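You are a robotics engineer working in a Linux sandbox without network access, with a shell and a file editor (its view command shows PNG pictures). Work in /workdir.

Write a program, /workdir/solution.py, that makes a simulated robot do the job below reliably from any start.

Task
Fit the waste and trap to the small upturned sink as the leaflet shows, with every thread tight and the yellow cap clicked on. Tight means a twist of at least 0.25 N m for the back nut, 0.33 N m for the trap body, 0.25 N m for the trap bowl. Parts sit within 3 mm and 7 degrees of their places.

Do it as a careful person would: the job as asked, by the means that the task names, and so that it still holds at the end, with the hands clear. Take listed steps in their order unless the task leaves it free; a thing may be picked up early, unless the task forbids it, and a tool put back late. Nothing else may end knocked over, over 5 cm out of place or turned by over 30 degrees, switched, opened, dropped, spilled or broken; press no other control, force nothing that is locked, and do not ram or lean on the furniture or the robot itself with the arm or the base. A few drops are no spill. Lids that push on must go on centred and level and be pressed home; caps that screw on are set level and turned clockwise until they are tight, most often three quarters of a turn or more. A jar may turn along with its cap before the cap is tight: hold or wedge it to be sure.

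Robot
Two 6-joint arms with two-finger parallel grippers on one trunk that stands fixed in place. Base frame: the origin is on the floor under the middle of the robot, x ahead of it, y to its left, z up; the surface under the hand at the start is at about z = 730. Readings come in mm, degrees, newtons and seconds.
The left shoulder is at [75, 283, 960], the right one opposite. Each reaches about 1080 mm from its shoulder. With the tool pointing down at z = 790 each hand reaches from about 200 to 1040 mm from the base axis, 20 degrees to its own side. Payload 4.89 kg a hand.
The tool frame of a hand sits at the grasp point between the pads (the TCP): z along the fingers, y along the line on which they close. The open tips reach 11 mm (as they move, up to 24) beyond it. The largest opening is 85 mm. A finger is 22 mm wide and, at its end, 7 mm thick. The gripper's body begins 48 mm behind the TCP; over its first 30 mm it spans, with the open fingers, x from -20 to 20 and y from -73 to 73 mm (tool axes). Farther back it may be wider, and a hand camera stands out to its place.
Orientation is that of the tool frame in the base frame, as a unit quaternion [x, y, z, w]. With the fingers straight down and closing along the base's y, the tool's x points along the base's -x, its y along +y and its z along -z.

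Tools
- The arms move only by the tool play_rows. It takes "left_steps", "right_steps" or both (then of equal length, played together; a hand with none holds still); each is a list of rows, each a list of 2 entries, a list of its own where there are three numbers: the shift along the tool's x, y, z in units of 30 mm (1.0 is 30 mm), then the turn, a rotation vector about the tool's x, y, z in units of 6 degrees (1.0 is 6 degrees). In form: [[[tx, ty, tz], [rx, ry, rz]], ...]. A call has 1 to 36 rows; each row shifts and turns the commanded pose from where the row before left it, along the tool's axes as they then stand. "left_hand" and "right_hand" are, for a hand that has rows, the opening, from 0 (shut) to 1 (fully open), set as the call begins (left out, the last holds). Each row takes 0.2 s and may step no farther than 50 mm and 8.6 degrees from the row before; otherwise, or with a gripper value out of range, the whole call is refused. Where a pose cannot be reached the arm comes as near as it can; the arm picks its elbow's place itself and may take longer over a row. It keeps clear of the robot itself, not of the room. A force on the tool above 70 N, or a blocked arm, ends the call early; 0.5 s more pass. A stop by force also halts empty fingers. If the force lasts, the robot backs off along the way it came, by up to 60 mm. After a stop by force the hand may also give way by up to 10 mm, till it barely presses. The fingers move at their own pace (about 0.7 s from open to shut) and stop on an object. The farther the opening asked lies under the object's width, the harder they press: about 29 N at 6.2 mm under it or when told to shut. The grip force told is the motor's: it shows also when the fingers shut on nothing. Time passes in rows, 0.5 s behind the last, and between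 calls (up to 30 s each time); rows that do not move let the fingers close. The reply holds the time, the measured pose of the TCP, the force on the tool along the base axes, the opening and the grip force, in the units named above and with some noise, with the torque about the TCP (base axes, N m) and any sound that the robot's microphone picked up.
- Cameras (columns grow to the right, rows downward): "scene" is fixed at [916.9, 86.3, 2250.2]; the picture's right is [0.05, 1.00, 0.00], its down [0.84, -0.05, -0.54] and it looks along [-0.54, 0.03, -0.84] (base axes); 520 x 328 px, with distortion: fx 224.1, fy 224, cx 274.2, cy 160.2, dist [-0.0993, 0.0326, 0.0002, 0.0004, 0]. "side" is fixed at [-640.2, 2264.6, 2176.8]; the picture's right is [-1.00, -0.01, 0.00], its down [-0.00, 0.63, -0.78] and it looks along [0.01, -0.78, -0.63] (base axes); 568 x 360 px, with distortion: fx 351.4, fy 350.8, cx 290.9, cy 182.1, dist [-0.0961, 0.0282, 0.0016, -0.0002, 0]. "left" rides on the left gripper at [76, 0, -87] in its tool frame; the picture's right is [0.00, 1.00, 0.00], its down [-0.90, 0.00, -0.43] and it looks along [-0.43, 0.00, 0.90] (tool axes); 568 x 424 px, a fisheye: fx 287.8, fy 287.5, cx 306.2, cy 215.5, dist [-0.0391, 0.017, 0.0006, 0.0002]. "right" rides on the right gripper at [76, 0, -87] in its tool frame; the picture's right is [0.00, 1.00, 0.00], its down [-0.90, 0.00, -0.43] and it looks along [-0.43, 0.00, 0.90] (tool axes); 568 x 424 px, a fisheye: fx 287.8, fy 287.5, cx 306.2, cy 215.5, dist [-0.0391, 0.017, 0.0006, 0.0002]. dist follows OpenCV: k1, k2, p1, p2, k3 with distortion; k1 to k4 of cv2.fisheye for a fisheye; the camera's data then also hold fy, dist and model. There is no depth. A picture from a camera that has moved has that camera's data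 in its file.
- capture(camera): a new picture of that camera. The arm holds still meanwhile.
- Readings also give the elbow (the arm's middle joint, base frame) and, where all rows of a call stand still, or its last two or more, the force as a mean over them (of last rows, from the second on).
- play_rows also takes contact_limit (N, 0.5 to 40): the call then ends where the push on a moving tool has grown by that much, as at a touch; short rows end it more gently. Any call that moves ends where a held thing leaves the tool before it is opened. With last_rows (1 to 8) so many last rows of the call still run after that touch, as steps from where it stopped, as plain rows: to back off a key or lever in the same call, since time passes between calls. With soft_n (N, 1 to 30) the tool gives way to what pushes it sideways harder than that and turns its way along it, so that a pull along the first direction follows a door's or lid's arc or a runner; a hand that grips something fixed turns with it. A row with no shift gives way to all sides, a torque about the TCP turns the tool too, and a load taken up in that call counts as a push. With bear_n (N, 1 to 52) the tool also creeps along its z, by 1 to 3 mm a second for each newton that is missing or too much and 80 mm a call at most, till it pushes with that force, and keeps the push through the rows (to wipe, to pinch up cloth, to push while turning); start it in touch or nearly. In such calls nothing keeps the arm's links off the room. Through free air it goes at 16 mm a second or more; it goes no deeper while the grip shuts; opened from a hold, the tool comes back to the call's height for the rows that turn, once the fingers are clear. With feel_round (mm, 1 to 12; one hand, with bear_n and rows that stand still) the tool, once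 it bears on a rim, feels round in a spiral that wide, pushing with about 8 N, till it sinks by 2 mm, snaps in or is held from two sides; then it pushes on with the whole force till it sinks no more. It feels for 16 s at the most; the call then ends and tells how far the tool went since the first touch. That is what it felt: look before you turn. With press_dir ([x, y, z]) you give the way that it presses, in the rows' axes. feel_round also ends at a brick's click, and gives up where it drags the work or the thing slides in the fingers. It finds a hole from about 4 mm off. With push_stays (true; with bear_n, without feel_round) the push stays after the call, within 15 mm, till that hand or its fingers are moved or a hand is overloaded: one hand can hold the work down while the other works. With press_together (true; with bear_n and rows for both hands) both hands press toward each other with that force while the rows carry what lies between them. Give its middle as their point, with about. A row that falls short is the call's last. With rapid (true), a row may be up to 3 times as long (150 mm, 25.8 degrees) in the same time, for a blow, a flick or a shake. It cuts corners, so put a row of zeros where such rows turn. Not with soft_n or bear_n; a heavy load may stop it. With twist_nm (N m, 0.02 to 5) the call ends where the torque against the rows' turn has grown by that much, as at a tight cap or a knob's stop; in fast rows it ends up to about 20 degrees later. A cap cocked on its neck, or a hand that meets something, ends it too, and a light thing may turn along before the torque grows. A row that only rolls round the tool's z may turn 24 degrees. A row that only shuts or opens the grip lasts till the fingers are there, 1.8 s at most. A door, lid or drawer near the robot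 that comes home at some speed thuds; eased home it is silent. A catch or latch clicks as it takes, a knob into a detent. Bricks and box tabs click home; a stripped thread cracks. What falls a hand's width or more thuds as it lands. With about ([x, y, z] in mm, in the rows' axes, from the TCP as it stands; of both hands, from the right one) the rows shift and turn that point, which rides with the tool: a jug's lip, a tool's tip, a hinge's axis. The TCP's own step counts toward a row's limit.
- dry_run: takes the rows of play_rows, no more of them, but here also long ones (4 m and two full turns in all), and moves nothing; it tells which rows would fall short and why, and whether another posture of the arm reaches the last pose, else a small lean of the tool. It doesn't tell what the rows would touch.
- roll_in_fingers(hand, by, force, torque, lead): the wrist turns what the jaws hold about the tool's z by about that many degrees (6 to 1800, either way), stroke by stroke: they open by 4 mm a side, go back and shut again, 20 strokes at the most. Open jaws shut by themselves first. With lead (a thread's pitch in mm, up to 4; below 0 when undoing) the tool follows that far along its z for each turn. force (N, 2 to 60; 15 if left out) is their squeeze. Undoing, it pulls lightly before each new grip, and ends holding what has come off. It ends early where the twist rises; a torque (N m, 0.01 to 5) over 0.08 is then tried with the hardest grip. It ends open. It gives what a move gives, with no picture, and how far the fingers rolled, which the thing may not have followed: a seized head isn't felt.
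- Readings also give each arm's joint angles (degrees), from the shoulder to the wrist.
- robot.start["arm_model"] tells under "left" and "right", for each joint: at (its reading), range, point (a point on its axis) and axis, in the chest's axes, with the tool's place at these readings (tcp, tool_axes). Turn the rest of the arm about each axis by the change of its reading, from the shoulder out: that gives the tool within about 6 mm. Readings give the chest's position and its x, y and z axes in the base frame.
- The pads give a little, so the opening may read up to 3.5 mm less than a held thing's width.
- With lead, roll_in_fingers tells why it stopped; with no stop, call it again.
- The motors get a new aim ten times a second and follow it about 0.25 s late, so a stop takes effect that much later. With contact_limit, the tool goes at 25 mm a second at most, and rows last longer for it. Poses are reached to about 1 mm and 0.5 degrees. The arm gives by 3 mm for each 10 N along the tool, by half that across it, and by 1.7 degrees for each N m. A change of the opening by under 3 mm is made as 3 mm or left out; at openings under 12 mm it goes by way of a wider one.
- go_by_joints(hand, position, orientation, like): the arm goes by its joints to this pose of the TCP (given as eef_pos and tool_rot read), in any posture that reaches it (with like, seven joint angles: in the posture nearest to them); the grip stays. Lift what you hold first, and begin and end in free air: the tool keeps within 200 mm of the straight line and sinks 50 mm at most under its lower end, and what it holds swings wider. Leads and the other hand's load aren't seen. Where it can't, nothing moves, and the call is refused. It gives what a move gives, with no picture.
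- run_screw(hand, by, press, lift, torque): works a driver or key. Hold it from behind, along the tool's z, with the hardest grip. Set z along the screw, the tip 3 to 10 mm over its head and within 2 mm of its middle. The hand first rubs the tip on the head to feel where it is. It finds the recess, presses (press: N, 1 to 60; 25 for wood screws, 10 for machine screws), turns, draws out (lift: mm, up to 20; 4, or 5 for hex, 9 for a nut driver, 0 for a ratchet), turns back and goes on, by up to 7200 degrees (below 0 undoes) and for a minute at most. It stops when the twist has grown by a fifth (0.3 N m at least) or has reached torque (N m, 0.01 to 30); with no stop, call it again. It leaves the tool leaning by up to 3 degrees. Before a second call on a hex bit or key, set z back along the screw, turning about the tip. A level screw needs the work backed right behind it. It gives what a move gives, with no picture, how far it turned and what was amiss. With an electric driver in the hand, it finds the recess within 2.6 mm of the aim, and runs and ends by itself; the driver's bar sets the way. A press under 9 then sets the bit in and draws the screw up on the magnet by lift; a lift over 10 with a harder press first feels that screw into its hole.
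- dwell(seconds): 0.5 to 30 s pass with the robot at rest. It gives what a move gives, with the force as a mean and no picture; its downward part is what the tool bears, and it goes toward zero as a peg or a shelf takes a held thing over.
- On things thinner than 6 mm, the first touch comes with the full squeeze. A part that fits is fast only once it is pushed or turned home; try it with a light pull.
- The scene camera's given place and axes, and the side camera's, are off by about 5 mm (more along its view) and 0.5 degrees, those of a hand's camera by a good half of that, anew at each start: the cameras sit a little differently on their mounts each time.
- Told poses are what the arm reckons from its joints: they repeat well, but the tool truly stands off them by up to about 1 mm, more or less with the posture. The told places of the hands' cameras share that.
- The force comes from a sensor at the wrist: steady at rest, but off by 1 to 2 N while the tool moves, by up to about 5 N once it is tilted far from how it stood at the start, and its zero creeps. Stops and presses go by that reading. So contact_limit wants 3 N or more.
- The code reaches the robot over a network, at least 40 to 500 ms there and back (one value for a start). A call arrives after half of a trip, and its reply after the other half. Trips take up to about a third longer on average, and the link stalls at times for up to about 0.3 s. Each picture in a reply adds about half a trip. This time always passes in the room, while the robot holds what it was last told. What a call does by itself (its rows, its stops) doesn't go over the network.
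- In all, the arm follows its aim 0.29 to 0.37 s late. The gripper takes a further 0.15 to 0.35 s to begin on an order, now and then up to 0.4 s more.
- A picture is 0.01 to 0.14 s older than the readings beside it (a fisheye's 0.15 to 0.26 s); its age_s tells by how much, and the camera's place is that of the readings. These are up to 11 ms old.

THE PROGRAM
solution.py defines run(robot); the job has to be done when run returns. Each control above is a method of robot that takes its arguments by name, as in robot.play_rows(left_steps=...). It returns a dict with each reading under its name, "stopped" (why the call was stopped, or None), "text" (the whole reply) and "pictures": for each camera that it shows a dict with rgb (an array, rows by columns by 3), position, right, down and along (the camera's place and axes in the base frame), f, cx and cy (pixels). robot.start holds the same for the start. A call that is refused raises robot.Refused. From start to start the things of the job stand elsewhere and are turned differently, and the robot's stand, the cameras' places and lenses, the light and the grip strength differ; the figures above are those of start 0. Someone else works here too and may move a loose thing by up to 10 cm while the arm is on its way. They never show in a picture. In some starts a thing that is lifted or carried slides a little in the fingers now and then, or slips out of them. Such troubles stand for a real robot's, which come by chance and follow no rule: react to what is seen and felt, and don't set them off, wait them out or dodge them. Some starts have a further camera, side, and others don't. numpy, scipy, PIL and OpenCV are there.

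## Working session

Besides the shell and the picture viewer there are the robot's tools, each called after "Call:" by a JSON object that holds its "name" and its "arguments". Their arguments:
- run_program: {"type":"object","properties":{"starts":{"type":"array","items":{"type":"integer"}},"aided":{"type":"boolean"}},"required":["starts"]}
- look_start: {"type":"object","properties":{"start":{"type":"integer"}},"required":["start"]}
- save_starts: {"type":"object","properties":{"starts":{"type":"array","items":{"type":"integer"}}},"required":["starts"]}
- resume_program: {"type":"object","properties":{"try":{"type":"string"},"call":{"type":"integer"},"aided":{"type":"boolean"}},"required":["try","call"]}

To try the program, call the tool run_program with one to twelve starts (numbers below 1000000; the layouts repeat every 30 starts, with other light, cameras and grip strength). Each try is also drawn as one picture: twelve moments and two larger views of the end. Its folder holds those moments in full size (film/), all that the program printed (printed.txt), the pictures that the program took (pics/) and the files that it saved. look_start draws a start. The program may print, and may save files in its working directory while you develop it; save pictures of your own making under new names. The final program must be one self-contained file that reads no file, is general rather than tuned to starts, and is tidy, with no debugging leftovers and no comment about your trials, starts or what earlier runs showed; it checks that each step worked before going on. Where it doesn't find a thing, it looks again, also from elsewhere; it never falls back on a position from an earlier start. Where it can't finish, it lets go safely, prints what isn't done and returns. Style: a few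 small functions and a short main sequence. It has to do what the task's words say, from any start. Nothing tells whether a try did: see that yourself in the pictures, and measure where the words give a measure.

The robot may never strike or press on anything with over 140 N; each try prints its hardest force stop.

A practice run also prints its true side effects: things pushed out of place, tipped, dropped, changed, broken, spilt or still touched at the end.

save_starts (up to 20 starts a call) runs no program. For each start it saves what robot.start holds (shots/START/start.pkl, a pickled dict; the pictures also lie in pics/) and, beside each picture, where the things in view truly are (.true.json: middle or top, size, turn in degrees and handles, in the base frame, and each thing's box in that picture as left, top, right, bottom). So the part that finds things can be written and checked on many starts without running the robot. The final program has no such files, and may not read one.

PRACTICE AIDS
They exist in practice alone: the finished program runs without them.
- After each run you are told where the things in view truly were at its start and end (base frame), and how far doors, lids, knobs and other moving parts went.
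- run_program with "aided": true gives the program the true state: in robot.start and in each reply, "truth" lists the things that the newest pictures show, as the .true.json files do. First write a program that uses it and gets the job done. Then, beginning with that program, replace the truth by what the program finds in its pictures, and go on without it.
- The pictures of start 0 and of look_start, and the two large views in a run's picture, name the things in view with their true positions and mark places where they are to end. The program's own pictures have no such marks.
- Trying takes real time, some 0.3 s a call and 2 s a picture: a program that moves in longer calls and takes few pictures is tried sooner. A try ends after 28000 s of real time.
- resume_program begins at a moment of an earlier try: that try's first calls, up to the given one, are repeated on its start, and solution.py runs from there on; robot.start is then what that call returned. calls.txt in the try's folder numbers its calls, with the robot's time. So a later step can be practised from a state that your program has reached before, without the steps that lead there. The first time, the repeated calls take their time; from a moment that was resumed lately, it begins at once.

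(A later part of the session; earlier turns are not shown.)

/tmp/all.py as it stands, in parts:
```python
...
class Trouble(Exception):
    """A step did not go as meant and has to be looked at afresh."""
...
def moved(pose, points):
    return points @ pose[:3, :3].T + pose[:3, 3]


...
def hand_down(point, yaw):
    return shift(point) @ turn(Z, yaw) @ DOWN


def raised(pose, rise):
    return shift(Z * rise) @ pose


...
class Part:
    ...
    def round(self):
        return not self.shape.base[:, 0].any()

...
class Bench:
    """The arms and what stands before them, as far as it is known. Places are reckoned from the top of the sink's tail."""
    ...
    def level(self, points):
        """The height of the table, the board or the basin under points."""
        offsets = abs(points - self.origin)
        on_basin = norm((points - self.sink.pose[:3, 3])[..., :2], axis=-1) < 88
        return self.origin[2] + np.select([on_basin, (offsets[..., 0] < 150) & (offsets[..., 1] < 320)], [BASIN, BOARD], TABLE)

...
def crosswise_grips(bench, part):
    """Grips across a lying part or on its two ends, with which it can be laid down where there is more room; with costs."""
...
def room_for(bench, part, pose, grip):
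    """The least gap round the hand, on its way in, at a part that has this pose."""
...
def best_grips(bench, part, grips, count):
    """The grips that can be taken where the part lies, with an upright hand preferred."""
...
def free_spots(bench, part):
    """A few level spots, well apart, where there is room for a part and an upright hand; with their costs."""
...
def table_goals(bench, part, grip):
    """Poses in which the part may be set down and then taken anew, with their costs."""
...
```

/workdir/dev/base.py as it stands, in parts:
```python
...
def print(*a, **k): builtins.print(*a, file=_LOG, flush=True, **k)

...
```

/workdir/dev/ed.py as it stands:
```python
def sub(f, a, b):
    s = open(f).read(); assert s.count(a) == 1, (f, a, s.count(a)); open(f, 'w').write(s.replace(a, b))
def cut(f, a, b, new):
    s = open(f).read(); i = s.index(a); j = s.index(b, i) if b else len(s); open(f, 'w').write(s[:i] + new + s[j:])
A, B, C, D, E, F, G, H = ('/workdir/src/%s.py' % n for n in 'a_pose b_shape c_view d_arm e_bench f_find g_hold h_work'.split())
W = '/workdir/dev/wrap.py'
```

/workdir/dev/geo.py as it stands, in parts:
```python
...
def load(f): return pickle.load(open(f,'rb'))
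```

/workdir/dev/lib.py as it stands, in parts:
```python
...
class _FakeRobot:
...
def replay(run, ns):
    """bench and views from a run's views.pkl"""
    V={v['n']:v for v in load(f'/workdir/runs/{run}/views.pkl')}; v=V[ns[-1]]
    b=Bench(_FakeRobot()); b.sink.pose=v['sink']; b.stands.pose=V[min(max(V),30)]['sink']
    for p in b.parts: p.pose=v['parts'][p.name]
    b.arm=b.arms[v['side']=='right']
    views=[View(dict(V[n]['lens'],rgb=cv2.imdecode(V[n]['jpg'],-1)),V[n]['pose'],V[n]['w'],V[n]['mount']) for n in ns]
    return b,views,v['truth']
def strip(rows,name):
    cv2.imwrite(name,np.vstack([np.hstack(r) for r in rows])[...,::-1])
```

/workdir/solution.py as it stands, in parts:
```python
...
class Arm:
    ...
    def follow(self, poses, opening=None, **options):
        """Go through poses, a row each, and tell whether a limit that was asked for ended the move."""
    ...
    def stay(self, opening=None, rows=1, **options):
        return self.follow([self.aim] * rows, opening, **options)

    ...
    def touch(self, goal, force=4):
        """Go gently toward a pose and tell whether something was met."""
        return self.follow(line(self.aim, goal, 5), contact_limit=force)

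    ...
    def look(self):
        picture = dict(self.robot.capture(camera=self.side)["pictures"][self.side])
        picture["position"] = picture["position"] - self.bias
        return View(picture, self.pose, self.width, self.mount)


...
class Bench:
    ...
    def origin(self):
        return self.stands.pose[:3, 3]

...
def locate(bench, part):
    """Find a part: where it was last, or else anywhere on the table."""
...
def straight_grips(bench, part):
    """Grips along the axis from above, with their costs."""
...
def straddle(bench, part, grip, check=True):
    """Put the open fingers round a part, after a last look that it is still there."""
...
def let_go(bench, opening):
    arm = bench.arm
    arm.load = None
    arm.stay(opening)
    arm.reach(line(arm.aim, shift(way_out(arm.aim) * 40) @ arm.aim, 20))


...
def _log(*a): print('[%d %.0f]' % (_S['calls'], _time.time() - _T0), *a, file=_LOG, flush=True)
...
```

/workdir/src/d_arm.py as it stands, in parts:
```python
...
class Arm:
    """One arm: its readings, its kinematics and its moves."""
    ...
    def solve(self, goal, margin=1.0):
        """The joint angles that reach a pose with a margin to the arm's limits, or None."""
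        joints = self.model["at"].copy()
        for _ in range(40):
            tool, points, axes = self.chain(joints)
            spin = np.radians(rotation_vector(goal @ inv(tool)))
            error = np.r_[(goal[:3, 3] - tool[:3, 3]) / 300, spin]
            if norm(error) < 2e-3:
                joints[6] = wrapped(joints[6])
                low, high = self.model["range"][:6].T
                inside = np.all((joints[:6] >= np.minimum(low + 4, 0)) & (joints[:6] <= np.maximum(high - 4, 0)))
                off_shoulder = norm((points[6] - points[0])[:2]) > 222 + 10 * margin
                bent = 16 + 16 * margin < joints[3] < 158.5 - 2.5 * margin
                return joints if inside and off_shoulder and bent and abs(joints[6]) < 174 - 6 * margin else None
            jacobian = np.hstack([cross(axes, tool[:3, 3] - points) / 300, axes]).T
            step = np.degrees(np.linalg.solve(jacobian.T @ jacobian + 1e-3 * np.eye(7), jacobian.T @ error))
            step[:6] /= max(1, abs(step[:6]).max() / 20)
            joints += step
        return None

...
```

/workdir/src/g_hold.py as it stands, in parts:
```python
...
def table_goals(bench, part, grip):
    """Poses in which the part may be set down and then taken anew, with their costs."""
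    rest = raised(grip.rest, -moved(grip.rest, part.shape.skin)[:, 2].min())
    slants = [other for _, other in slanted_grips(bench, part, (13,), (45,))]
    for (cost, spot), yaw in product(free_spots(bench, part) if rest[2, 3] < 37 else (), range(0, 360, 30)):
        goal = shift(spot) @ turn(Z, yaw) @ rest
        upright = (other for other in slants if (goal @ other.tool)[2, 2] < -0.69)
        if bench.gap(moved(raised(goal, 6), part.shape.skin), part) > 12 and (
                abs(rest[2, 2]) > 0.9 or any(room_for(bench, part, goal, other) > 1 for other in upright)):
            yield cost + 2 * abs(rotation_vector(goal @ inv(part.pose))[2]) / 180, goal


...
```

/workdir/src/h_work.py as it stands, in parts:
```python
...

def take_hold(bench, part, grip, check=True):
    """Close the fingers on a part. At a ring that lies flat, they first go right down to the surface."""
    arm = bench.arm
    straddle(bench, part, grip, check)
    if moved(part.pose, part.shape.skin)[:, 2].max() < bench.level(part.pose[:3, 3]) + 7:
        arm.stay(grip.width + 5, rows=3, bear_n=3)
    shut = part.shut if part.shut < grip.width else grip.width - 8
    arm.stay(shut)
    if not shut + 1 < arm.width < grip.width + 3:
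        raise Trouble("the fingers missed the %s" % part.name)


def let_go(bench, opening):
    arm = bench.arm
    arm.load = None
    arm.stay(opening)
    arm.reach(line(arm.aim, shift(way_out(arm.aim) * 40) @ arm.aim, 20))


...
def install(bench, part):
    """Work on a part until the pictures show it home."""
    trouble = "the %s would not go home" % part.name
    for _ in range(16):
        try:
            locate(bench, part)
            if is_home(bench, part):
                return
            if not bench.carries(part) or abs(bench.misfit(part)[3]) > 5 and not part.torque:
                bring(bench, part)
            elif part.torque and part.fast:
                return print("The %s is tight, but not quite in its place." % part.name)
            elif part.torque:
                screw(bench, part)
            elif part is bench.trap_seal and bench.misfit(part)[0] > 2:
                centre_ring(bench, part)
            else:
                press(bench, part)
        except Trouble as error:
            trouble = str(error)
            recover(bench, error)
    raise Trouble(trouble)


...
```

```bash
cd /workdir; cat src/f_find.py; cat dev/lib.py; cat dev/t30.py; cat mk.sh
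```

```text
# ---------------------------------------------------------------- looking for things

SURE, DOUBTFUL = 0.55, 0.36  # grades that need no second look, and that are just believed at close range
STATIONS = ((0, 275), (0, -275), (130, 0), (-130, 0), (0, 450), (0, -400))


def spot_sink(bench, point):
    """The rough pose of the sink: a brass tail amid a white basin, seen from high over a point."""
    go(bench, hand_down(point + (-30, 0, 320), 0), 85)
    view = bench.arm.look()
    places = (lattice(point - 280, point + 280, 4) + Z * point[2]).reshape(-1, 1, 3)
    ring = np.array([turn(Z, yaw)[:3, 0] for yaw in range(0, 360, 30)])
    tail = sample(view.likeness(bench.sink), view.project(places + np.r_[18 * ring - 3 * Z, 18 * ring - 40 * Z]))
    basin = sample(view.likeness(bench.stands), view.project(places + np.r_[60 * ring, 80 * ring] + BASIN * Z))
    return shift(places[np.argmax(tail.mean(1) * basin.mean(1) ** 2), 0])


def measure_sink(bench, rough):
    """The pose of the sink as the working arm sees it, or None. This also shows how the arm's camera sits."""
    top = rough[:3, 3]
    views = views_round(bench, top, (25, 0, 75), (-120, -40, 40, 120))
    views += views_round(bench, top, (25, 0, 75), (-130, -60, 60, 130), lean=30)
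    views += views_round(bench, top, (0, 0, 160), (-90, 30))
    shifts = np.array(list(product(range(-24, 25, 3), range(-24, 25, 3), range(-6, 7, 3))), float)
    mount, pose = calibrate(SINK, best_shift(bench.sink, rough, shifts, views, ())[1], views)
    if len(views) < 5 or grade(bench.sink, pose, views) < DOUBTFUL:
        return None
    bench.arm.mount = mount
    return pose


def take_stock(bench):
    """Find the sink, let both arms agree on its place, and note where the parts lie."""
    left, right = bench.arms
    park(bench, right)
    bench.arm = left
    for step in ((0, 0, 0), (60, 120, 0), (60, -120, 0)):
        bench.sink.pose = bench.stands.pose = spot_sink(bench, AHEAD + step)
        park(bench, right)
        bench.arm = left
        pose = measure_sink(bench, bench.sink.pose)
        if pose is not None:
            break
    else:
        raise Trouble("the sink was not found")
    bench.sink.pose = bench.stands.pose = pose
    plainest_last = lambda part: (not norm(part.colour[1:]) > 0.2, -part.shape.outer[0], -part.shape.radius)
    survey(bench, STATIONS[0], sorted(bench.parts[:5], key=plainest_last))
    employ(bench, right)
    seen = measure_sink(bench, pose)
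    if seen is None:
        raise Trouble("the right arm did not see the sink")
    right.bias = (seen - pose)[:3, 3]
    right.aim = right.pose = shift(-right.bias) @ right.pose
    survey(bench, STATIONS[1], sorted(bench.parts[5:], key=plainest_last))


def survey(bench, station, parts):
    """Look over a stretch of the table for parts; what is not plain is looked at more closely."""
    centre = bench.origin + (*station, BOARD)
    employ(bench, arms_for(bench, centre)[0])
    views = views_round(bench, centre, (-10, 0, 260), (-90, 0, 90))
    places = lattice(bench.origin + (-185, station[1] - 280, 0), bench.origin + (210, station[1] + 280, 0))
    places[..., 2] = bench.level(places)
    for part in parts if views else ():
        others = bench.others(part)
        found = search(part, views, likely_spots(part, views, places, others, 8), bench.level, others)
        for _ in range(3):
            if not found or found[0][0] < 0.15:
                break
            score, part.pose = found[0]
            if score > SURE or examine(bench, part):
                break
            found = [entry for entry in found if norm((entry[1] - found[0][1])[:3, 3]) > 30]


def examine(bench, part):
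    """Look closely where a part is thought to be. Its pose is then exact, or None."""
    centre = part.pose[:3, 3]
    employ(bench, arms_for(bench, centre)[0])
    views, starts = views_round(bench, centre), [part.pose]
    if not views:
        part.pose = None
        return False
    if bench.carries(part):
        follow_work(bench, part, views)
        starts += [raised(bench.seat(part), rise) for rise in range(0, 20 + max(0, round(-part.seat)), 15)]
    others = bench.others(part, centre, 200)
    found = ranked(entry for start in starts for entry in settle(part, start, views, bench.level, others, (9, 20)))
    if not (bench.carries(part) and found and found[0][0] > DOUBTFUL):
        found = ranked(found + search(part, views, [np.r_[centre[:2], bench.level(centre)]], bench.level, others))
    score, pose = polish(part, found[0][1], views, others) if found else (0, None)
    part.pose = at_rest(bench, part, pose, views, others) if score > DOUBTFUL else None
    for other in bench.others(part, centre, 150)[1:]:
        if not bench.carries(other):
            beside = bench.others(other, centre, 200)
            score, pose = ranked(settle(other, other.pose, views, bench.level, beside, ()) + [(0, None)])[0]
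            other.pose = pose if score > DOUBTFUL else other.pose
    if bench.carries(part):
        follow_work(bench, part, views)
    return part.pose is not None


def follow_work(bench, newest, views):
    """The sink is light, and may slide or turn a little: put it, with what it carries, where the pictures show it."""
    work = bench.work()
    guide = bench.body if bench.body.turned and bench.body in work else bench.sink
    for thing in (guide, bench.collar):
        if thing in work:
            beside = [other for other in work if other is not thing]
            starts = [thing.pose]
            if thing is guide:
                starts.append(best_shift(thing, thing.pose, lattice([-12] * 2, [12] * 2, 2).reshape(-1, 3), views, beside)[1])
            if thing is (bench.collar if guide is bench.sink else guide):
                starts += [thing.pose @ turn(Z, yaw) for yaw in (-28, -14, 14, 28)]
            fits = [fit(thing.shape, start, views, (2, 2, 0.001, 0.001, 0.001, 4), (6, 4, 3, 2, 2), beside) for start in starts]
            pose = max(fits, key=lambda pose: grade(thing, pose, views, beside) - angle_between(pose[:3, 0], thing.pose[:3, 0]) / 500)
            if thing is guide:
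                bench.slide([other for other in work if other is not newest], (pose - bench.sink.pose)[:3, 3])
            if thing is not bench.sink:
                thing.pose = pose


def at_rest(bench, part, pose, views, others):
    """The pose right side up where that is all one, and quite flat where the part looks to stand flat on something."""
    if part.reversible and tilt_of(pose) > 90:
        pose = pose @ turn(X, 180)
    centre, options = pose[:3, 3], [(0.75 * grade(part, pose, views, others), pose)]
    flat = aligning(pose[:3, 2], Z * np.sign(pose[2, 2]), centre) @ pose
    level = bench.origin[2] + STAND + 4 * (not part.rubber) if bench.on_stand(pose, 12) else bench.level(centre)
    gap = (pose - bench.seat(part))[2, 3] if bench.carries(part) else moved(flat, part.shape.skin)[:, 2].min() - level
    if angle_between(pose[:3, 2], flat[:3, 2]) < 8 and abs(gap) < (2.5 if bench.carries(part) else 4.5):
        resting = fit(part.shape, raised(flat, -gap), views, (3, 3, 0.001, 0.001, 0.001, 5), (3, 2, 2), others)
        options.append((grade(part, resting, views, others), resting))
    return ranked(options)[0][1]


def locate(bench, part):
    """Find a part: where it was last, or else anywhere on the table."""
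    if part.pose is not None and examine(bench, part):
        return
    for station in STATIONS if bench.arm.outward > 0 else np.multiply(STATIONS, (1, -1)):
        survey(bench, station, [part])
        if part.pose is not None and examine(bench, part):
            return
    raise Trouble("the %s was not found" % part.name)
import sys, pickle, glob, time
sys.path.insert(0,'/workdir/dev')
_src=''.join(open(f).read() for f in sorted(glob.glob('/workdir/src/*.py')))
open('/tmp/all.py','w').write(_src)
exec(compile(_src,'/tmp/all.py','exec'))
from geo import grid, save, bright, load
np.set_printoptions(precision=2,suppress=True,linewidth=200)
STARTS=[0,2,31,33,34,35,37,38,39,43,44,54,56,57]
def mk(v,mount=np.eye(4)): return View(v['pic'],v['pose'],v['w'],mount)
def tr(d,name): return [t for t in d['truth'] if t['name']==name][0]
def crop(view,centre,items,half=45,size=300,raw=False):
    c=view.project(np.array(centre,float)); h=half*view.lens['f']/norm(centre-view.eye); k=size/(2*h)
    M=np.array([[k,0,size/2-k*c[0]],[0,k,size/2-k*c[1]]])
    im=np.clip(view.lens['rgb']/np.percentile(view.lens['rgb'],99)*255,0,255)*(0.6+0.4*view.free[...,None])
    im=cv2.warpAffine(im.astype(np.uint8),M,(size,size),flags=cv2.INTER_CUBIC)
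    for shape,pose in items:
        for p in view.outline(shape,pose)[1]@M[:,:2].T+M[:,2]:
            cv2.circle(im,(int(p[0]*16),int(p[1]*16)),16,(255,0,255),-1,cv2.LINE_AA,4)
    return im
class _FakeRobot:
    def __init__(s): s.start=load(glob.glob('/workdir/shots/*/start.pkl')[0]); s.Refused=Exception
def replay(run, ns):
    """bench and views from a run's views.pkl"""
    V={v['n']:v for v in load(f'/workdir/runs/{run}/views.pkl')}; v=V[ns[-1]]
    b=Bench(_FakeRobot()); b.sink.pose=v['sink']; b.stands.pose=V[min(max(V),30)]['sink']
    for p in b.parts: p.pose=v['parts'][p.name]
    b.arm=b.arms[v['side']=='right']
    views=[View(dict(V[n]['lens'],rgb=cv2.imdecode(V[n]['jpg'],-1)),V[n]['pose'],V[n]['w'],V[n]['mount']) for n in ns]
    return b,views,v['truth']
def strip(rows,name):
    cv2.imwrite(name,np.vstack([np.hstack(r) for r in rows])[...,::-1])
from lib import *
for r,n in (('060_start23',78),('060_start19',130)):
    b,views,truth=replay(r,[n]); p=b.body; b.arm=b.arms[1]; print(r,p.pose[:3,3],p.pose[:3,2])
    for grips in (slanted_grips,crosswise_grips):
      k=0
      for c,g in grips(b,p):
        tool=p.pose@g.tool
        if tool[2,2]<-0.45 and abs(tool[2,1])<0.05 and g.opening-g.width<9 and p.shape.distance(moved(g.tool,hand_points(math.ceil(g.width)))).min()>-1.5 and k<5 and tool[0,0]<0.3:
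            k+=1; q=b.arm.solve(tool,-9); hand=moved(tool,hand_points(round(g.opening)))
            print(' %s %.1f'%(grips.__name__[:5],c),tool[:3,2],'room %.1f gap %.1f'%(room_for(b,p,p.pose,g),b.gap(hand,p)),None if q is None else (q.round().astype(int),'off %.0f'%norm((b.arm.chain(q)[1][6]-b.arm.chain(q)[1][0])[:2])))
#!/bin/bash
# mk.sh [verbosity] [run call steps]: build the development version
cd /workdir; cat src/*.py dev/wrap.py > solution.py; echo "_VERB = ${1:-0}" >> solution.py
python3 - "$2" "$3" "${4:-10}" >> solution.py <<'P'
import sys,pickle
r,c,n=sys.argv[1:]
if not r: print('_RESUME = None')
else:
    S=pickle.load(open(f'runs/{r}/states.pkl','rb'))
    if int(c) not in S: print('states at',{k:pickle.loads(v)['k'] for k,v in S.items()},file=sys.stderr)
    print('_RESUME =',repr(S[int(c)])); print('_STEPS =',n)
P
python3 -c "import ast;ast.parse(open('solution.py').read())"
```

```bash
cd /workdir; cat dev/wrap.py; cat lg.sh sh.sh sm.sh st.sh
```

```text
# ======== development logging (not part of the final program)
import time as _time, pickle as _pickle, traceback as _tb
_LOG = open('log.txt', 'w'); _T0 = _time.time(); _S = dict(truth={}, t=0, n=0, views=[], calls=0)
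_NAME = {'lower washer': 'rubber washer', 'upper washer': 'rubber washer', 'yellow cap': 'blanking cap', 'sink': 'small upturned sink'}
_OFF = {'overflow collar': 15.5, 'trap body': -2.7}
def _log(*a): print('[%d %.0f]' % (_S['calls'], _time.time() - _T0), *a, file=_LOG, flush=True)
def _f(v, d=1): return '(' + ','.join('%.*f' % (d, x) for x in np.ravel(v)) + ')'
def _note(reply):
    if isinstance(reply, dict):
        got = {}
        for t in reply.get('truth') or []: got.setdefault(t['name'], []).append(t)
        _S['truth'].update(got)
def _cmp(part, pose=None):
    pose = part.pose if pose is None else pose
    if pose is None: return 'NONE'
    name = _NAME.get(part.name, part.name); c = moved(pose, X * _OFF.get(name, 0))
    s = '%s t%.0f' % (_f(pose[:3, 3] - _S['bench'].origin), tilt_of(pose)) + ('' if part.round else ' y%.0f' % heading(pose))
    T = _S['truth'].get(name)
    if T:
        t = min(T, key=lambda t: norm(c - t['centre'])); e = c - t['centre']
        s += ' err%s tt%d' % (_f(e), t['tilt']) + ('' if part.round else ' ty%.0f' % t['yaw'])
    return s
class _Robot:
    def __init__(s, r): s.r = r; s.start = r.start; s.Refused = r.Refused; _note(r.start)
    def play_rows(s, **k):
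        rep = s.r.play_rows(**k); _S['calls'] += 1; _note(rep); _S['last'] = rep
        side = 'left' if 'left_steps' in k else 'right'
        opt = {a: b for a, b in k.items() if not a.endswith('_steps') and not a.endswith('_hand')}
        heard = [l for l in rep['text'].splitlines() if 'heard' in l]
        if _VERB > 2 and len(k[side + '_steps']) < 3 or _VERB and opt or heard or 'feel_round' in k or (rep['stopped'] and 'asked' not in rep['stopped']):
            _log('      ', opt, len(k[side + '_steps']), _f(np.array(rep[side + '_eef_pos']) - _S['bench'].origin - _S['bench'].arm.bias), 'F', _f(rep[side + '_ft_force']), 'Tz', rep[side + '_ft_torque'][2], 'w', rep[side + '_grip_width'], 'q7', rep[side + '_joint angles'][6], (rep['stopped'] or '')[:200 if 'feel_round' in k else 40], heard or '')
        return rep
    def dry_run(s, **k):
        rep = s.r.dry_run(**k); _S['calls'] += 1
        if 'short' in rep['text']: _log('  dry', len(list(k.values())[0]), rep['text'][:230])
        return rep
    def capture(s, **k):
        rep = s.r.capture(**k); _S['calls'] += 1; _note(rep); return rep
def _hook(name, before=None, after=None):
    f = globals()[name]
    def g(*a, **k):
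        if before: before(*a, **k)
        try: r = f(*a, **k)
        except Trouble as e:
            if not getattr(e, 'seen', 0): e.seen = 1; _log('!! TROUBLE in', name, e, 'w', _S['bench'].arm.width)
            raise
        if after: after(r, *a, **k)
        return r
    globals()[name] = g
_look = Arm.look
def _look2(arm):
    v = _look(arm); _S['n'] += 1; v.n = _S['n']
    b = _S['bench']
    _S['views'].append(dict(n=v.n, call=_S['calls'], lens={k: x for k, x in v.lens.items() if k != 'rgb'}, jpg=cv2.imencode('.png', v.lens['rgb'])[1], pose=arm.pose, w=arm.width, mount=arm.mount, side=arm.side,
        sink=b.sink.pose, parts={p.name: p.pose for p in b.parts}, truth=dict(_S['truth'])))
    return v
Arm.look = _look2
_init = Bench.__init__
def _init2(b, r): _S['bench'] = b; _init(b, r)
Bench.__init__ = _init2
_hook('polish', after=lambda r, *a: _S.update(score=r[0]))
_hook('search', after=lambda r, part, views, spots, *a: len(spots) > 1 and _log('  survey', part.name, 'v%d' % views[0].n, '%.2f %s' % (r[0][0], _cmp(part, r[0][1])) if r else 'none'))
_hook('examine', before=lambda *a: _S.update(score=0), after=lambda r, b, p: _log('examine', p.name, 'v%d' % _S['n'], '%.2f' % _S['score'], _cmp(p), 'mis' + _f(b.misfit(p)) if r and b.carries(p) else ''))
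_hook('calibrate', after=lambda r, sh, pose, views: _log('cal', len(views), 'start', _f((pose - r[1])[:3, 3]), _f(r[1][:3, 3]), 'mount', _f(r[0][:3, 3]), 'grade %.2f' % grade(_S['bench'].sink, r[1], views), [t['centre'] for t in _S['truth'].get('small upturned sink', [])]))
def _plan(r, b, p, grips, goals):
    if r is None: _log('  plan', goals.__name__, 'none'); return
    g, goal = r; t = p.pose @ g.tool; u = goal @ g.tool
    _log('  plan', goals.__name__, 'open %.0f room %.1f tilt %.0f yaw %.0f -> %s tilt %.0f yaw %.0f room %.1f' % (g.opening, room_for(b, p, p.pose, g), 180 - tilt_of(t), heading(t @ DOWN), _f(goal[:3, 3] - b.origin, 0), 180 - tilt_of(u), heading(u @ DOWN), room_for(b, p, raised(goal, 4), g)))
_hook('plan', after=_plan)
_hook('take_hold', before=lambda b, p, g, **k: _S.update(grip=g), after=lambda r, b, p, g, **k: _VERB and _log('  hold w', b.arm.width, _f(g.tool[:3, 3]), _f(g.tool[:3, 2], 2)))
_hook('pick_up', after=lambda r, b, p, g: _log('  picked w', b.arm.width, _cmp(p)))
def _hv(r, b, p, goal, rise):
    d = inv(b.arm.held) @ _S['was']; _log('  in hand v%d w' % _S['n'], b.arm.width, 'slid', _f((inv(b.arm.held) - inv(_S['was']))[:3, 3]), _f(rotation_vector(d)), _cmp(p))
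_hook('hover', before=lambda b, *a: _S.update(was=b.arm.held), after=_hv)
_hook('find_mouth', after=lambda r, arm, *a: _log('  mouth', _f(r[:2])))
def _lg(b, o):
    a = b.arm
    if a.load: _log('  letting go', _cmp(a.load), 'w', a.width)
_hook('let_go', before=_lg)
_hook('start_thread', before=lambda a, p: _S.update(c0=_S['calls']), after=lambda r, a, p: (_log('  thread took after', _S['calls'] - _S['c0'], 'calls'), _S.update(tq=[(45, 0)])))
_hook('unseat', after=lambda r, b, p, *a: _log('  unseated', _cmp(p)))
_hook('centre_ring', after=lambda r, b, p: _log('  centred', 'tube', _cmp(b.parts[6])))
_reach = Arm.reach
_wr = Arm.wrench
def _wr2(a):
    r = _wr(a); _S['wr'] = _S.get('wr', []) + [r]
    if len(_S['wr']) % 2 == 0: d = _S['wr'][-2] - r; _log('    bears', _f(d[0]), _f(d[1], 2))
    return r
Arm.wrench = _wr2
def _reach2(a, poses, opening=None):
    q = a.joints
    try: _reach(a, poses, opening)
    except Trouble as e:
        if 'short' in str(e): _log('  SHORT', a.side, 'from q', _f(q, 0), 'at q', _f(a.joints, 0), _f(a.pose[:3, 3], 0), 'goal', _f(poses[-1][:3, 3], 0), 'rot', _f(rotation_vector(inv(a.pose) @ poses[-1]), 0), 'qgoal', a.solve(poses[-1]), len(poses), _S['last']['text'].splitlines()[0][:300], _S['last']['text'].splitlines()[-1][:300])
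        raise
    if _VERB > 1 and len(poses) == 1: _log('        F', _f(a.force), 'T', _f(a.torque, 2), 'e', _f((a.pose - poses[-1])[:3, 3]))
Arm.reach = _reach2
_tw = Arm.twist
def _tw2(a, angle, *s, **k):
    r = _tw(a, angle, *s, **k); _S['tq'] = _S.get('tq', []) + [(angle, float(a.torque[2]))]; return r
Arm.twist = _tw2
_hook('insert', before=lambda *a: _S.update(tq=[]))
_hook('screw', after=lambda r, b, p: _log('  screwed', p.fast, 'total %.0f' % sum(a for a, t in _S['tq']), [t for a, t in _S['tq'][-7:]], 'Tz %.2f' % _S.get('peak', 0), _cmp(p)), before=lambda *a: _S.update(peak=0))
_hook('follow_work', before=lambda b, *a: _S.update(sk=b.sink.pose), after=lambda r, b, *a: _log('  work moved', _f((b.sink.pose - _S['sk'])[:2, 3]), 'err', _f((b.sink.pose[:3, 3] - _S['truth']['small upturned sink'][0]['centre'])[:2]) + ' sinkyaw %.0f' % _S['truth']['small upturned sink'][0]['yaw'] if _S['truth'] else '', 'collar %.1f' % heading(b.collar.pose) + (' true %.0f' % _S['truth']['overflow collar'][0]['yaw'] if _S['truth'] else '') if b.carries(b.collar) else ''))
_hook('press', after=lambda r, b, p: _log('  pressed', p.fast, _cmp(p)))
_read = Arm.read
def _read2(arm, reply): _read(arm, reply); _S['peak'] = max(_S.get('peak', 0), arm.torque[2])
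Arm.read = _read2
for _n in ('bring', 'locate', 'go', 'insert', 'take_stock'): _hook(_n)
_hook('install', after=lambda r, b, p: _log('== DONE', p.name))
_STATES = {}
def _snap(b, part):
    _STATES[_S['calls']] = _pickle.dumps(dict(model=_S['start'], sink=b.sink.pose, stands=b.stands.pose, arm=b.arms.index(b.arm), k=b.parts.index(part),
        arms=[(a.mount, a.bias) for a in b.arms], parts=[(p.pose, p.turned, p.fast) for p in b.parts], calls=_S['calls']))
_hook('locate', before=_snap)
_run = run
def _resume(robot):
    global take_stock, install
    st = _pickle.loads(_RESUME); still = [[[0, 0, 0], [0, 0, 0]]]
    r = _Robot(robot); _S['calls'] = st['calls'] + 1
    r.start = dict(robot.play_rows(left_steps=still, right_steps=still), **st['model']); _S['start'] = st['model']; _note(r.start)
    def take_stock(b):
        b.sink.pose, b.stands.pose, b.arm = st['sink'], st['stands'], b.arms[st['arm']]
        for a, (m, bias) in zip(b.arms, st['arms']): a.mount, a.bias = m, bias; a.read(r.start); a.aim = a.pose
        for p, v in zip(b.parts, st['parts']): p.pose, p.turned, p.fast = v
    inst = install
    def install(b, p):
        if st['k'] <= b.parts.index(p) <= st['k'] + _STEPS - 1: inst(b, p)
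    _run(r)
def run(robot):
    try:
        if _RESUME: _resume(robot)
        else:
            _S['start'] = {k: robot.start[k] for k in ('arm_model', 'chest position')}
            _run(_Robot(robot))
    except Exception: _log(_tb.format_exc())
    _log('END robot time', _S.get('last', {}).get('time_s'))
    _pickle.dump(_S['views'], open('views.pkl', 'wb')); _pickle.dump(_STATES, open('states.pkl', 'wb'))
#!/bin/bash
# lg.sh start [pattern]: the newest log of a start
d=$(ls -d /workdir/runs/${R:-*}_start$1 | tail -1); sed "s/'//g; s/^\[\([0-9]*\) [0-9]*\]/\1/; s/-0\.0\([,)]\)/0\1/g; s/\([(,]\)0\.0\([,)]\)/\10\2/g; s/ q7 [-0-9.]*//; s/stopped in row [0-9]* ([a-z]* hand)//; s/  */ /g" $d/log.txt | grep -E "${2:-.}" | cut -c1-${3:-170}
#!/bin/bash
# sh.sh start [lines]: the newest log without the noise
/workdir/lg.sh $1 | grep -v 'work moved' | grep -v '^[0-9]* F' | grep -vE '^[0-9]* \{\} [12] .*[0-9] $' | cut -c1-130 | head -${2:-40}
#!/bin/bash
# sm.sh run: one line per try, with troubles
for d in $(ls -d /workdir/runs/$1_start* | sort -t t -k3 -n); do
echo "${d##*_start}: $(grep -c DONE $d/log.txt) $(grep -h 'screwed' $d/log.txt | sed 's/.*total //; s/ .*//' | tr '\n' ' ')took $(grep -h 'took after' $d/log.txt | sed 's/.*after //; s/ .*//' | tr '\n' ' ')ring $(grep -c 'examine trap seal' $d/log.txt) $(grep -h 'TROUBLE\|Traceback' $d/log.txt | sed 's/^\[\([0-9]*\) [0-9]*\]/\1/; s/!! TROUBLE in //; s/the //g' | cut -c1-60 | head -${2:-3} | tr '\n' '|')"
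done
#!/bin/bash
# st.sh run: resume points of a run
python3 -c "
import pickle,sys
S=pickle.load(open('/workdir/runs/$1/states.pkl','rb')); print({k:pickle.loads(v)['k'] for k,v in S.items()})"
```

```bash
cd /workdir; cat > dev/t31.py <<'E'
from lib import *
import lib
lib.Arm.can_reach=lambda s,g: True
b,views,truth=replay('060_start23',[78]); p=b.body; b.arm=b.arms[1]; print(p.pose[:3,3],p.pose[:3,2],p.pose[:3,0],b.origin)
print('spots',[(round(c,1),(s-b.origin).round()) for c,s in free_spots(b,p)])
G=best_grips(b,p,crosswise_grips(b,p),6)
for g in G:
    rest=raised(g.rest,-moved(g.rest,p.shape.skin)[:,2].min())
    t=p.pose@g.tool
    goals=list(table_goals(b,p,g))
    print(g.width,g.opening,t[:3,2],'rest',rest[2,3].round(1),rest[2,:3].round(2),(rest@g.tool)[2,:3].round(2),len(goals),[round(room_for(b,p,raised(x,4),g),1) for c,x in goals[:12]])
for q in b.parts: print(q.name, None if q.pose is None else (q.pose[:3,3]-b.origin).round())
E
cd dev; OMP_NUM_THREADS=1 python3 t31.py
```

```text
[ 339.78 -248.19  769.63] [-0.37 -0.93 -0.  ] [ 0.82 -0.33  0.47] [469.98 -64.81 881.85]
spots [(np.float64(-13.5), array([-110., -180., -142.])), (np.float64(-12.8), array([ -50., -200., -142.])), (np.float64(-12.2), array([ -10., -240., -142.])), (np.float64(-10.0), array([  10., -180., -142.])), (np.float64(-9.1), array([ -50., -380., -152.])), (np.float64(-8.0), array([  30., -280., -142.])), (np.float64(-7.7), array([  10., -380., -152.]))]
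66.699999999999 79.699999999999 [ 0.  0. -1.] rest 37.4 [0.47 0.88 0.  ] [ 0.  0. -1.] 0 []
66.699999999999 79.699999999999 [-0.24  0.1  -0.97] rest 49.2 [0.68 0.73 0.  ] [ 0.  0. -1.] 0 []
66.699999999999 79.699999999999 [ 0.  0. -1.] rest 37.4 [0.47 0.88 0.  ] [-0. -0. -1.] 0 []
66.699999999999 79.699999999999 [-0.24  0.1  -0.97] rest 49.2 [0.68 0.73 0.  ] [-0.  0. -1.] 0 []
66.699999999999 74.699999999999 [ 0.  0. -1.] rest 37.4 [0.47 0.88 0.  ] [ 0.  0. -1.] 0 []
66.699999999999 74.699999999999 [-0.24  0.1  -0.97] rest 49.2 [0.68 0.73 0.  ] [ 0.  0. -1.] 0 []
lower washer [ -1.  -1. -60.]
overflow collar [ -3.   1. -49.]
upper washer [ -0.  -1. -33.]
back nut [ -1.  -1. -25.]
tail seal [-0. -1. -1.]
trap body [-130. -183. -112.]
dip tube [  64. -338. -117.]
trap seal [ 100. -185. -130.]
trap bowl [ -96. -304. -118.]
yellow cap [ 132. -307. -132.]
```

```bash
cd /workdir; R=060 ./lg.sh 19 '' 150 | grep -v 'work moved' | sed -n 13,50p; ./st.sh 060_start19 | cut -c1-400; cat dev/exp.py | head -30
```

```text
72 examine dip tube v35 0.53 (53.6,-268.7,-107.0) t0 err(1.1,-0.7,0.5) tt0 
79 examine lower washer v38 0.60 (-99.7,269.8,-130.5) t0 err(0.7,-0.2,1.0) tt0 
79 plan seat_goals none
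79 plan table_goals open 71 room 3.4 tilt 45 yaw -30 -> (10,280,-140) tilt 45 yaw -60 room 7.8
85 picked w 57.8 (-99.7,269.4,-105.6) t0 err(0.7,-0.6,-1.1) tt2
88 in hand v40 w 57.4 slid (2.5,0,-0.2) (0,1.1,0.2) (10.1,280.2,-124.3) t0 err(0.5,-0.8,1.2) tt2
89 letting go (10.2,280.4,-138.5) t0 err(0.6,-0.6,1.0) tt1 w 57.4
97 examine lower washer v43 0.65 (9.7,281.1,-139.5) t0 err(0.1,0.2,1.0) tt0 
97 plan seat_goals open 73 room 3.3 tilt 0 yaw -0 -> (0,0,-60) tilt 0 yaw -0 room 3.5
103 !! TROUBLE in take_hold the fingers missed the lower washer
111 examine lower washer v47 0.63 (8.8,279.7,-139.5) t0 err(0.2,-0.3,1.0) tt0 
111 plan seat_goals open 73 room 3.3 tilt 0 yaw 15 -> (0,0,-60) tilt 0 yaw 0 room 3.5
117 !! TROUBLE in take_hold the fingers missed the lower washer
125 examine lower washer v51 0.65 (7.5,280.1,-139.5) t0 err(0.9,0.1,1.0) tt0 
125 plan seat_goals open 73 room 3.3 tilt 0 yaw -15 -> (0,0,-60) tilt 0 yaw -0 room 3.5
131 {} 1 (6.6,280.9,-121.3) F (0.4,0.4,-0.7) Tz 0.03 w 54.0 : the held t 
131 !! TROUBLE in take_hold the fingers missed the lower washer
139 examine lower washer v55 0.62 (7.1,280.5,-139.5) t0 err(0.6,-0.4,1.0) tt0 
139 plan seat_goals open 73 room 3.3 tilt 0 yaw -30 -> (0,0,-60) tilt 0 yaw 0 room 3.5
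145 !! TROUBLE in take_hold the fingers missed the lower washer
153 examine lower washer v59 0.65 (7.0,281.5,-139.5) t0 err(0.4,0.5,1.0) tt0 
153 plan seat_goals open 73 room 3.3 tilt 0 yaw 30 -> (0,0,-60) tilt 0 yaw -0 room 3.5
159 {} 1 (6.8,281.3,-121.7) F (0.7,0.7,-0.4) Tz 0.05 w 54.3 : the held t 
159 !! TROUBLE in take_hold the fingers missed the lower washer
167 examine lower washer v63 0.66 (6.8,281.0,-139.5) t0 err(0.2,0,1.0) tt0 
167 plan seat_goals open 73 room 3.3 tilt 0 yaw -45 -> (0,0,-60) tilt 0 yaw -0 room 3.5
173 !! TROUBLE in take_hold the fingers missed the lower washer
181 examine lower washer v67 0.64 (6.7,280.9,-139.5) t0 err(0.2,-0.1,1.0) tt0 
181 plan seat_goals open 73 room 3.3 tilt 0 yaw 45 -> (0,0,-60) tilt 0 yaw -0 room 3.5
187 {} 1 (7.3,280.2,-121.9) F (0.2,-0.2,-0.6) Tz 0.04 w 53.2 : the held t 
187 !! TROUBLE in take_hold the fingers missed the lower washer
195 examine lower washer v71 0.63 (7.4,279.6,-139.5) t0 err(0.8,-0.4,1.0) tt0 
195 plan seat_goals open 73 room 3.3 tilt 0 yaw 60 -> (0,0,-60) tilt 0 yaw -0 room 3.5
201 {} 1 (7.0,279.5,-122.4) F (-0.2,0,1.0) Tz 0.02 w 55.1 : the held t 
202 picked w 54.3 (6.8,279.5,-115.7) t0 err(0.2,0.5,2.7) tt0
205 in hand v73 w 53.6 slid (-0.2,0,0) (0,0,0) (0.7,-0.3,16.5) t0 err(101.1,-185.3,148.0) tt0
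209 mouth (0,0.0)
210 letting go (-0.1,0.2,-61.8) t0 err(100.3,-184.8,69.7) tt0 w 53.6
{72: 0, 91: 0, 105: 0, 119: 0, 133: 0, 147: 0, 161: 0, 175: 0, 189: 0, 212: 0, 247: 0, 253: 1, 276: 1, 282: 2, 304: 2, 310: 3, 328: 3, 357: 3, 412: 3, 418: 4, 435: 4, 441: 5, 454: 5, 467: 5, 480: 5, 493: 5, 506: 5, 519: 5, 532: 5, 545: 5, 558: 5, 571: 5, 584: 5, 597: 5, 610: 5, 623: 5, 636: 5}
def start_thread(arm, part):
    s = ''
    arm.stay(rows=3, bear_n=8); z0 = arm.pose[2, 3]; s += 'z%.1f F%s T%s' % (part.pose[2, 3] - 882, _f(arm.force), _f(arm.torque, 2))
    tot = 0
    for a in (20, 6, 6, 6):
        arm.twist(a, 5, bear_n=8); tot += a
        s += '\n  | %d z%.1f F%s T%s' % (tot, arm.pose[2, 3] - z0, _f(arm.force), _f(arm.torque, 2))
        arm.stay(rows=2, bear_n=1)
        resting, force = arm.aim, arm.force[2]
        s += ' rest z%.1f F%.1f' % (arm.pose[2, 3] - z0, force)
        for up in (2.5, 4):
            arm.follow([raised(resting, up)] * 2)
            s += ' up%.1f z%.1f F%.1f' % (up, arm.pose[2, 3] - z0, arm.force[2])
        arm.follow([resting] * 2)
    _log(s); part.turned = 45; arm.twist(7, bear_n=8)
```

```bash
cd /workdir; cat > dev/exp.py <<'E'
def bring(bench, part):
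    arm = bench.arm
    def st(tag): return ' | %s z%.1f w%.1f F%.1f' % (tag, arm.pose[2, 3] - bench.origin[2], arm.width, arm.force[2])
    for name, steps in (('A', [(62.6, 3, 3), (54, 3, 3)]), ('B', [(62.6, 3, 10), (54, 3, 0)]), ('C', [(61, 3, 3), (57, 3, 0), (54, 3, 0)]),
                        ('D', [(62.6, 3, 20), (50, 3, 0)]), ('E', [(62.6, 3, 3), (45, 3, 0)]), ('F', [(62.6, 3, 3), (56, 3, 0)])):
        grip = best_grips(bench, part, straight_grips(bench, part), 1)[0]
        straddle(bench, part, grip, False)
        s = name + st('at')
        try:
            for w, rows, bear in steps:
                r = arm.stay(w, rows=rows, **({'bear_n': bear} if bear else {})); s += st('%s/%s%s' % (w, bear, '!' * r))
            z = arm.aim
            arm.follow([raised(z, 5), raised(z, 10), raised(z, 10)]); arm.look(); s += st('up')
            t = min(_S['truth']['rubber washer'], key=lambda t: norm(t['centre'] - part.pose[:3, 3])); s += ' true z%.1f tilt %s' % (t['centre'][2] - bench.origin[2], t['tilt'])
            arm.touch(raised(z, -1))
        except Trouble as e: s += str(e)
        _log(s)
        let_go(bench, grip.opening); locate(bench, part)
    raise KeyError
E
./mk.sh 0 060_start19 91 1; cat dev/exp.py >> solution.py
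```

```text
(no output)
```

Call:
{"name": "resume_program", "arguments": {"try": "runs/060_start19", "call": 91, "aided": true}}

```text
start 19: the program ran to its end; ended at 485 s after 104 calls; force stops 0; side effects: none; picture: runs/062_start19/film.png
truly, at the start (base frame, mm): rubber washer middle [320.0, 220.0, 751.0], turned -90.0 degrees; overflow collar middle [431.0, 220.0, 751.0], turned 0.0 degrees; rubber washer middle [320.0, 305.0, 751.0], turned -90.0 degrees; tail seal middle [556.0, 247.0, 745.0], turned -147.0 degrees; dip tube middle [473.0, -233.0, 775.0], turned 89.0 degrees; trap seal middle [520.0, -150.0, 751.0], turned -90.0 degrees; back nut middle [348.0, 394.0, 737.0], turned 143.0 degrees; trap body middle [269.0, -206.0, 766.0], turned -88.0 degrees; trap bowl middle [584.0, -241.0, 761.0], turned -167.0 degrees; blanking cap middle [538.0, -305.0, 739.0], turned 150.0 degrees; small upturned sink middle [420.0, 35.0, 811.0], turned -90.0 degrees; waste leaflet middle [753.0, 46.0, 863.0], turned -89.0 degrees; wooden parts board middle [420.0, 35.0, 742.0], turned -90.0 degrees
truly, at the end (base frame, mm): rubber washer middle [320.0, 220.0, 751.0], turned -90.0 degrees; overflow collar middle [431.0, 220.0, 751.0], turned 0.0 degrees; rubber washer middle [425.0, 315.0, 742.0], turned -125.0 degrees; tail seal middle [556.0, 247.0, 745.0], turned -147.0 degrees; dip tube middle [473.0, -233.0, 775.0], turned 89.0 degrees; trap seal middle [520.0, -150.0, 751.0], turned -90.0 degrees; back nut middle [348.0, 394.0, 737.0], turned 143.0 degrees; trap body middle [269.0, -206.0, 766.0], turned -88.0 degrees; trap bowl middle [585.0, -241.0, 761.0], turned -167.0 degrees; blanking cap middle [538.0,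 -305.0, 739.0], turned 150.0 degrees; small upturned sink middle [420.0, 35.0, 811.0], turned -90.0 degrees; wooden parts board middle [420.0, 35.0, 742.0], turned -90.0 degrees; waste leaflet middle [753.0, 46.0, 863.0], turned -89.0 degrees
```

```bash
cd /workdir; ./lg.sh 19 '\|' 260
```

```text
106 A | at z-120.7 w73.3 F-0.3 | 62.6/3 z-124.0 w62.3 F-0.1 | 54/3! z-121.5 w54.0 F-0.1 | up z-111.8 w54.7 F-0.9 true z-130.5 tilt 0
122 B | at z-121.7 w73.3 F0.3 | 62.6/10 z-124.8 w63.8 F11.0 | 54/0 z-122.8 w55.5 F17.0 | up z-119.4 w63.5 F-0.5 true z-140.5 tilt 0
139 C | at z-122.9 w73.3 F-0.1 | 61/3 z-123.8 w61.6 F4.0 | 57/0 z-122.9 w57.8 F6.2 | 54/0 z-122.6 w55.1 F8.4 | up z-115.3 w54.7 F-0.4 true z-133.5 tilt 0
155 D | at z-122.1 w73.3 F-0.1 | 62.6/20 z-124.6 w64.2 F12.9 | 50/0 z-122.1 w53.6 F32.4 | up z-121.5 w50.2 F2.9 true z-139.5 tilt 0
171 E | at z-121.1 w73.3 F0.2 | 62.6/3 z-123.2 w62.3 F0.0 | 45/0! z-120.0 w46.7 F0.2 | up z-110.5 w46.4 F-0.3 true z-129.5 tilt 0
187 F | at z-122.5 w73.3 F0.5 | 62.6/3 z-124.4 w63.1 F-0.1 | 56/0 z-123.2 w60.8 F0.0 | up z-114.7 w54.7 F-0.7 true z-134.5 tilt 0
```

```bash
cd /workdir/dev; cat > t32.py <<'E'
from lib import *
V=load('/workdir/runs/062_start19/views.pkl')
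print([(v['n'],v['call'],round(v['w'],1)) for v in V if v['w']<80])
ims=[]
for v in V:
    if v['w']<80:
        im=cv2.imdecode(v['jpg'],-1); ims.append(cv2.resize(np.clip(im[200:400,190:420]/np.percentile(im,99)*255,0,255).astype(np.uint8),None,fx=1.6,fy=1.6))
strip([ims[:3],ims[3:6]],'/tmp/w.png')
E
python3 t32.py
```

```text
[(4, 105, 54.7), (8, 121, 63.5), (12, 138, 54.7), (16, 154, 50.2), (20, 170, 46.4), (24, 186, 54.7)]
```

View /tmp/w.png

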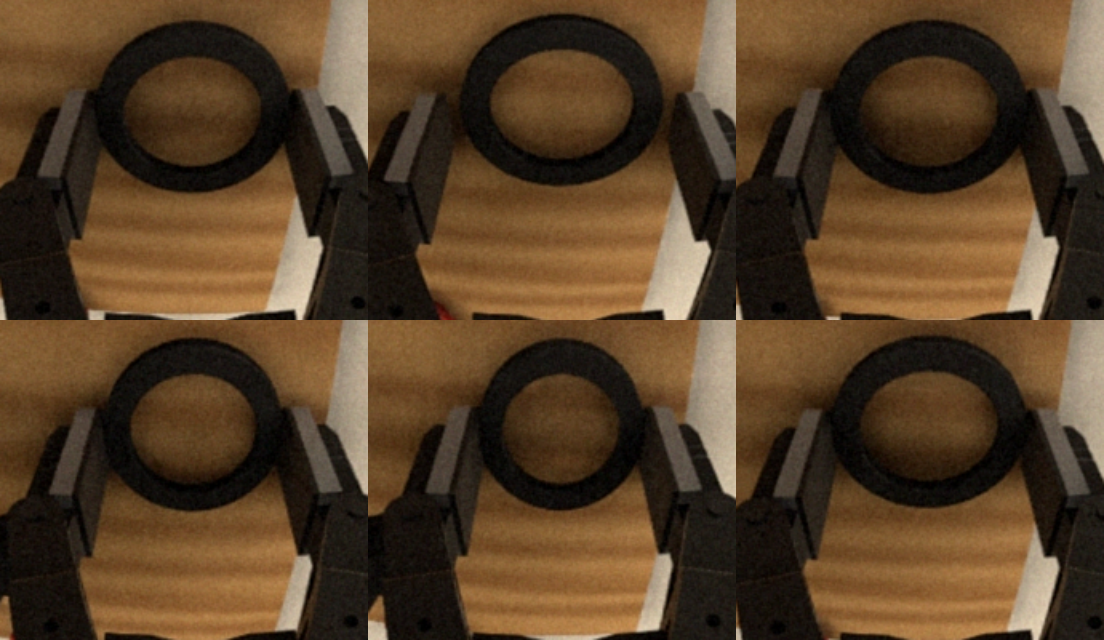

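```bash
cd /workdir; for d in runs/05[0-9]_start* runs/060_start*; do n=$(grep -E 'examine (lower|upper) washer' $d/log.txt 2>/dev/null | grep -cE ',-1(39|4[0-9]|5[0-9])\.[0-9]\) t'); [ "$n" != 0 ] && [ -n "$n" ] && echo $d $n; done; R=060 ./lg.sh 19 '' 150 | grep -v 'work moved' | sed -n 51,66p; grep -h 'no longer\|left the tool' runs/058*/log.txt runs/060*/log.txt | grep TROUBLE | sed 's/^\[[0-9 ]*\]//' | cut -c1-110| sort | uniq -c; cat > dev/t33.py <<'E'
from lib import *
b=Bench(_FakeRobot()) if 0 else replay('060_start19',[38])[0]; a=b.arms[0]
print(a.model['range'])
for x in (300,320,340):
  for z in (770,820):
    q=a.solve(hand_down(np.array([x,305,z]),0),-9); print(x,z,q.round(1) if q is not None else None)
E
cd dev; python3 t33.py
```

```text
runs/058_start4 1
runs/060_start19 9
218 examine lower washer v76 0.05 NONE 
224 survey lower washer v77 0.76 (7.7,278.7,-139.4) t179 err(1.1,-0.3,1.1) tt0
230 examine lower washer v82 0.64 (7.5,279.1,-139.5) t0 err(0.9,0.1,1.0) tt0 
230 plan seat_goals open 73 room 3.3 tilt 0 yaw -60 -> (0,0,-60) tilt 0 yaw -0 room 3.5
237 picked w 54.3 (7.3,278.8,-116.5) t0 err(-0.3,-0.1,0.9) tt0
240 in hand v84 w 54.3 slid (-0.8,0,0.7) (0,-0.3,0) (0.5,0.8,15.9) t0 err(0.9,-0.2,0.4) tt0
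244 mouth (0,0.0)
245 letting go (0.7,0.5,-62.6) t0 err(0.1,0.5,-2.1) tt3 w 57.8
253 examine lower washer v87 0.42 (0.6,0.2,-60.6) t1 err(0,0.3,1.9) tt0 mis(0.6,1.9,0.5,0)
253 == DONE lower washer
259 examine overflow collar v90 0.65 (-4.9,184.9,-131.0) t0 y-0 err(0,-0.2,0.5) tt0 ty0 
259 plan seat_goals open 69 room 8.7 tilt 0 yaw -0 -> (-0,0,-49) tilt 0 yaw -88 room 5.6
265 picked w 52.8 (-5.1,185.0,-105.7) t0 y-0 err(-0.2,-0.1,1.7) tt0 ty0
268 in hand v92 w 52.8 slid (0.3,0,0) (0,-0.9,-0.4) (-0.5,0.5,25.5) t0 y-88 err(-0.4,0,1.9) tt1 ty-88
272 mouth (0,0.0)
274 letting go (0.2,0.9,-47.1) t0 y-88 err(0.2,0.4,1.4) tt0 ty-88 w 52.8
      1  !! TROUBLE in take_hold the back nut is no longer there
      2  !! TROUBLE in take_hold the overflow collar is no longer there
[[-170.  170.]
 [ -95.  112.]
 [   0.    0.]
 [   2.  164.]
 [ -66.  273.]
 [-170.  170.]
 [-175.  175.]]
300 770 None
300 820 [ -4.6 -15.4   0.  157.1 141.7  90.   -4.6]
320 770 [ -4.2   3.7   0.  157.9 161.6  90.   -4.3]
320 820 [ -4.3 -11.3   0.  154.7 143.4  90.   -4.3]
340 770 [ -3.9   5.9   0.  155.1 161.   90.   -3.9]
340 820 [ -3.9  -7.6   0.  152.1 144.5  90.   -3.9]
```

```bash
cd /workdir/dev; python3 - <<'E'
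from ed import *
sub(D,"joints[3] < 158.5 - 2.5 * margin","joints[3] < 161.5 - 2.5 * margin")
sub(G,"if rest[2, 3] < 37 else","if rest[2, 3] < 42 else")
cut(H,"def take_hold(","def let_go(",'''def take_hold(bench, part, grip, check=True):
    """Close the fingers on a part. At a ring that lies flat, they first go right down to the surface and stay there."""
    arm = bench.arm
    straddle(bench, part, grip, check)
    shut = part.shut if part.shut < grip.width else grip.width - 8
    if moved(part.pose, part.shape.skin)[:, 2].max() < bench.level(part.pose[:3, 3]) + 7:
        arm.stay(grip.width + 5, rows=3, bear_n=3)
        arm.stay(shut, rows=3, bear_n=3)
    arm.stay(shut)
    squashed = part.rubber and grip.width > 2 * part.shape.inner[0]
    if arm.width > grip.width + 3 or arm.width < shut + 1 and not squashed:
        raise Trouble("the fingers missed the %s" % part.name)


''')
sub(H,"for _ in range(16):","for _ in range(24):")
E
cd ..; sed -n '/^def take_hold/,/^def let_go/p' src/h_work.py | head -20; ./mk.sh 0
```

```text
def take_hold(bench, part, grip, check=True):
    """Close the fingers on a part. At a ring that lies flat, they first go right down to the surface and stay there."""
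    arm = bench.arm
    straddle(bench, part, grip, check)
    shut = part.shut if part.shut < grip.width else grip.width - 8
    if moved(part.pose, part.shape.skin)[:, 2].max() < bench.level(part.pose[:3, 3]) + 7:
        arm.stay(grip.width + 5, rows=3, bear_n=3)
        arm.stay(shut, rows=3, bear_n=3)
    arm.stay(shut)
    squashed = part.rubber and grip.width > 2 * part.shape.inner[0]
    if arm.width > grip.width + 3 or arm.width < shut + 1 and not squashed:
        raise Trouble("the fingers missed the %s" % part.name)


def let_go(bench, opening):
```

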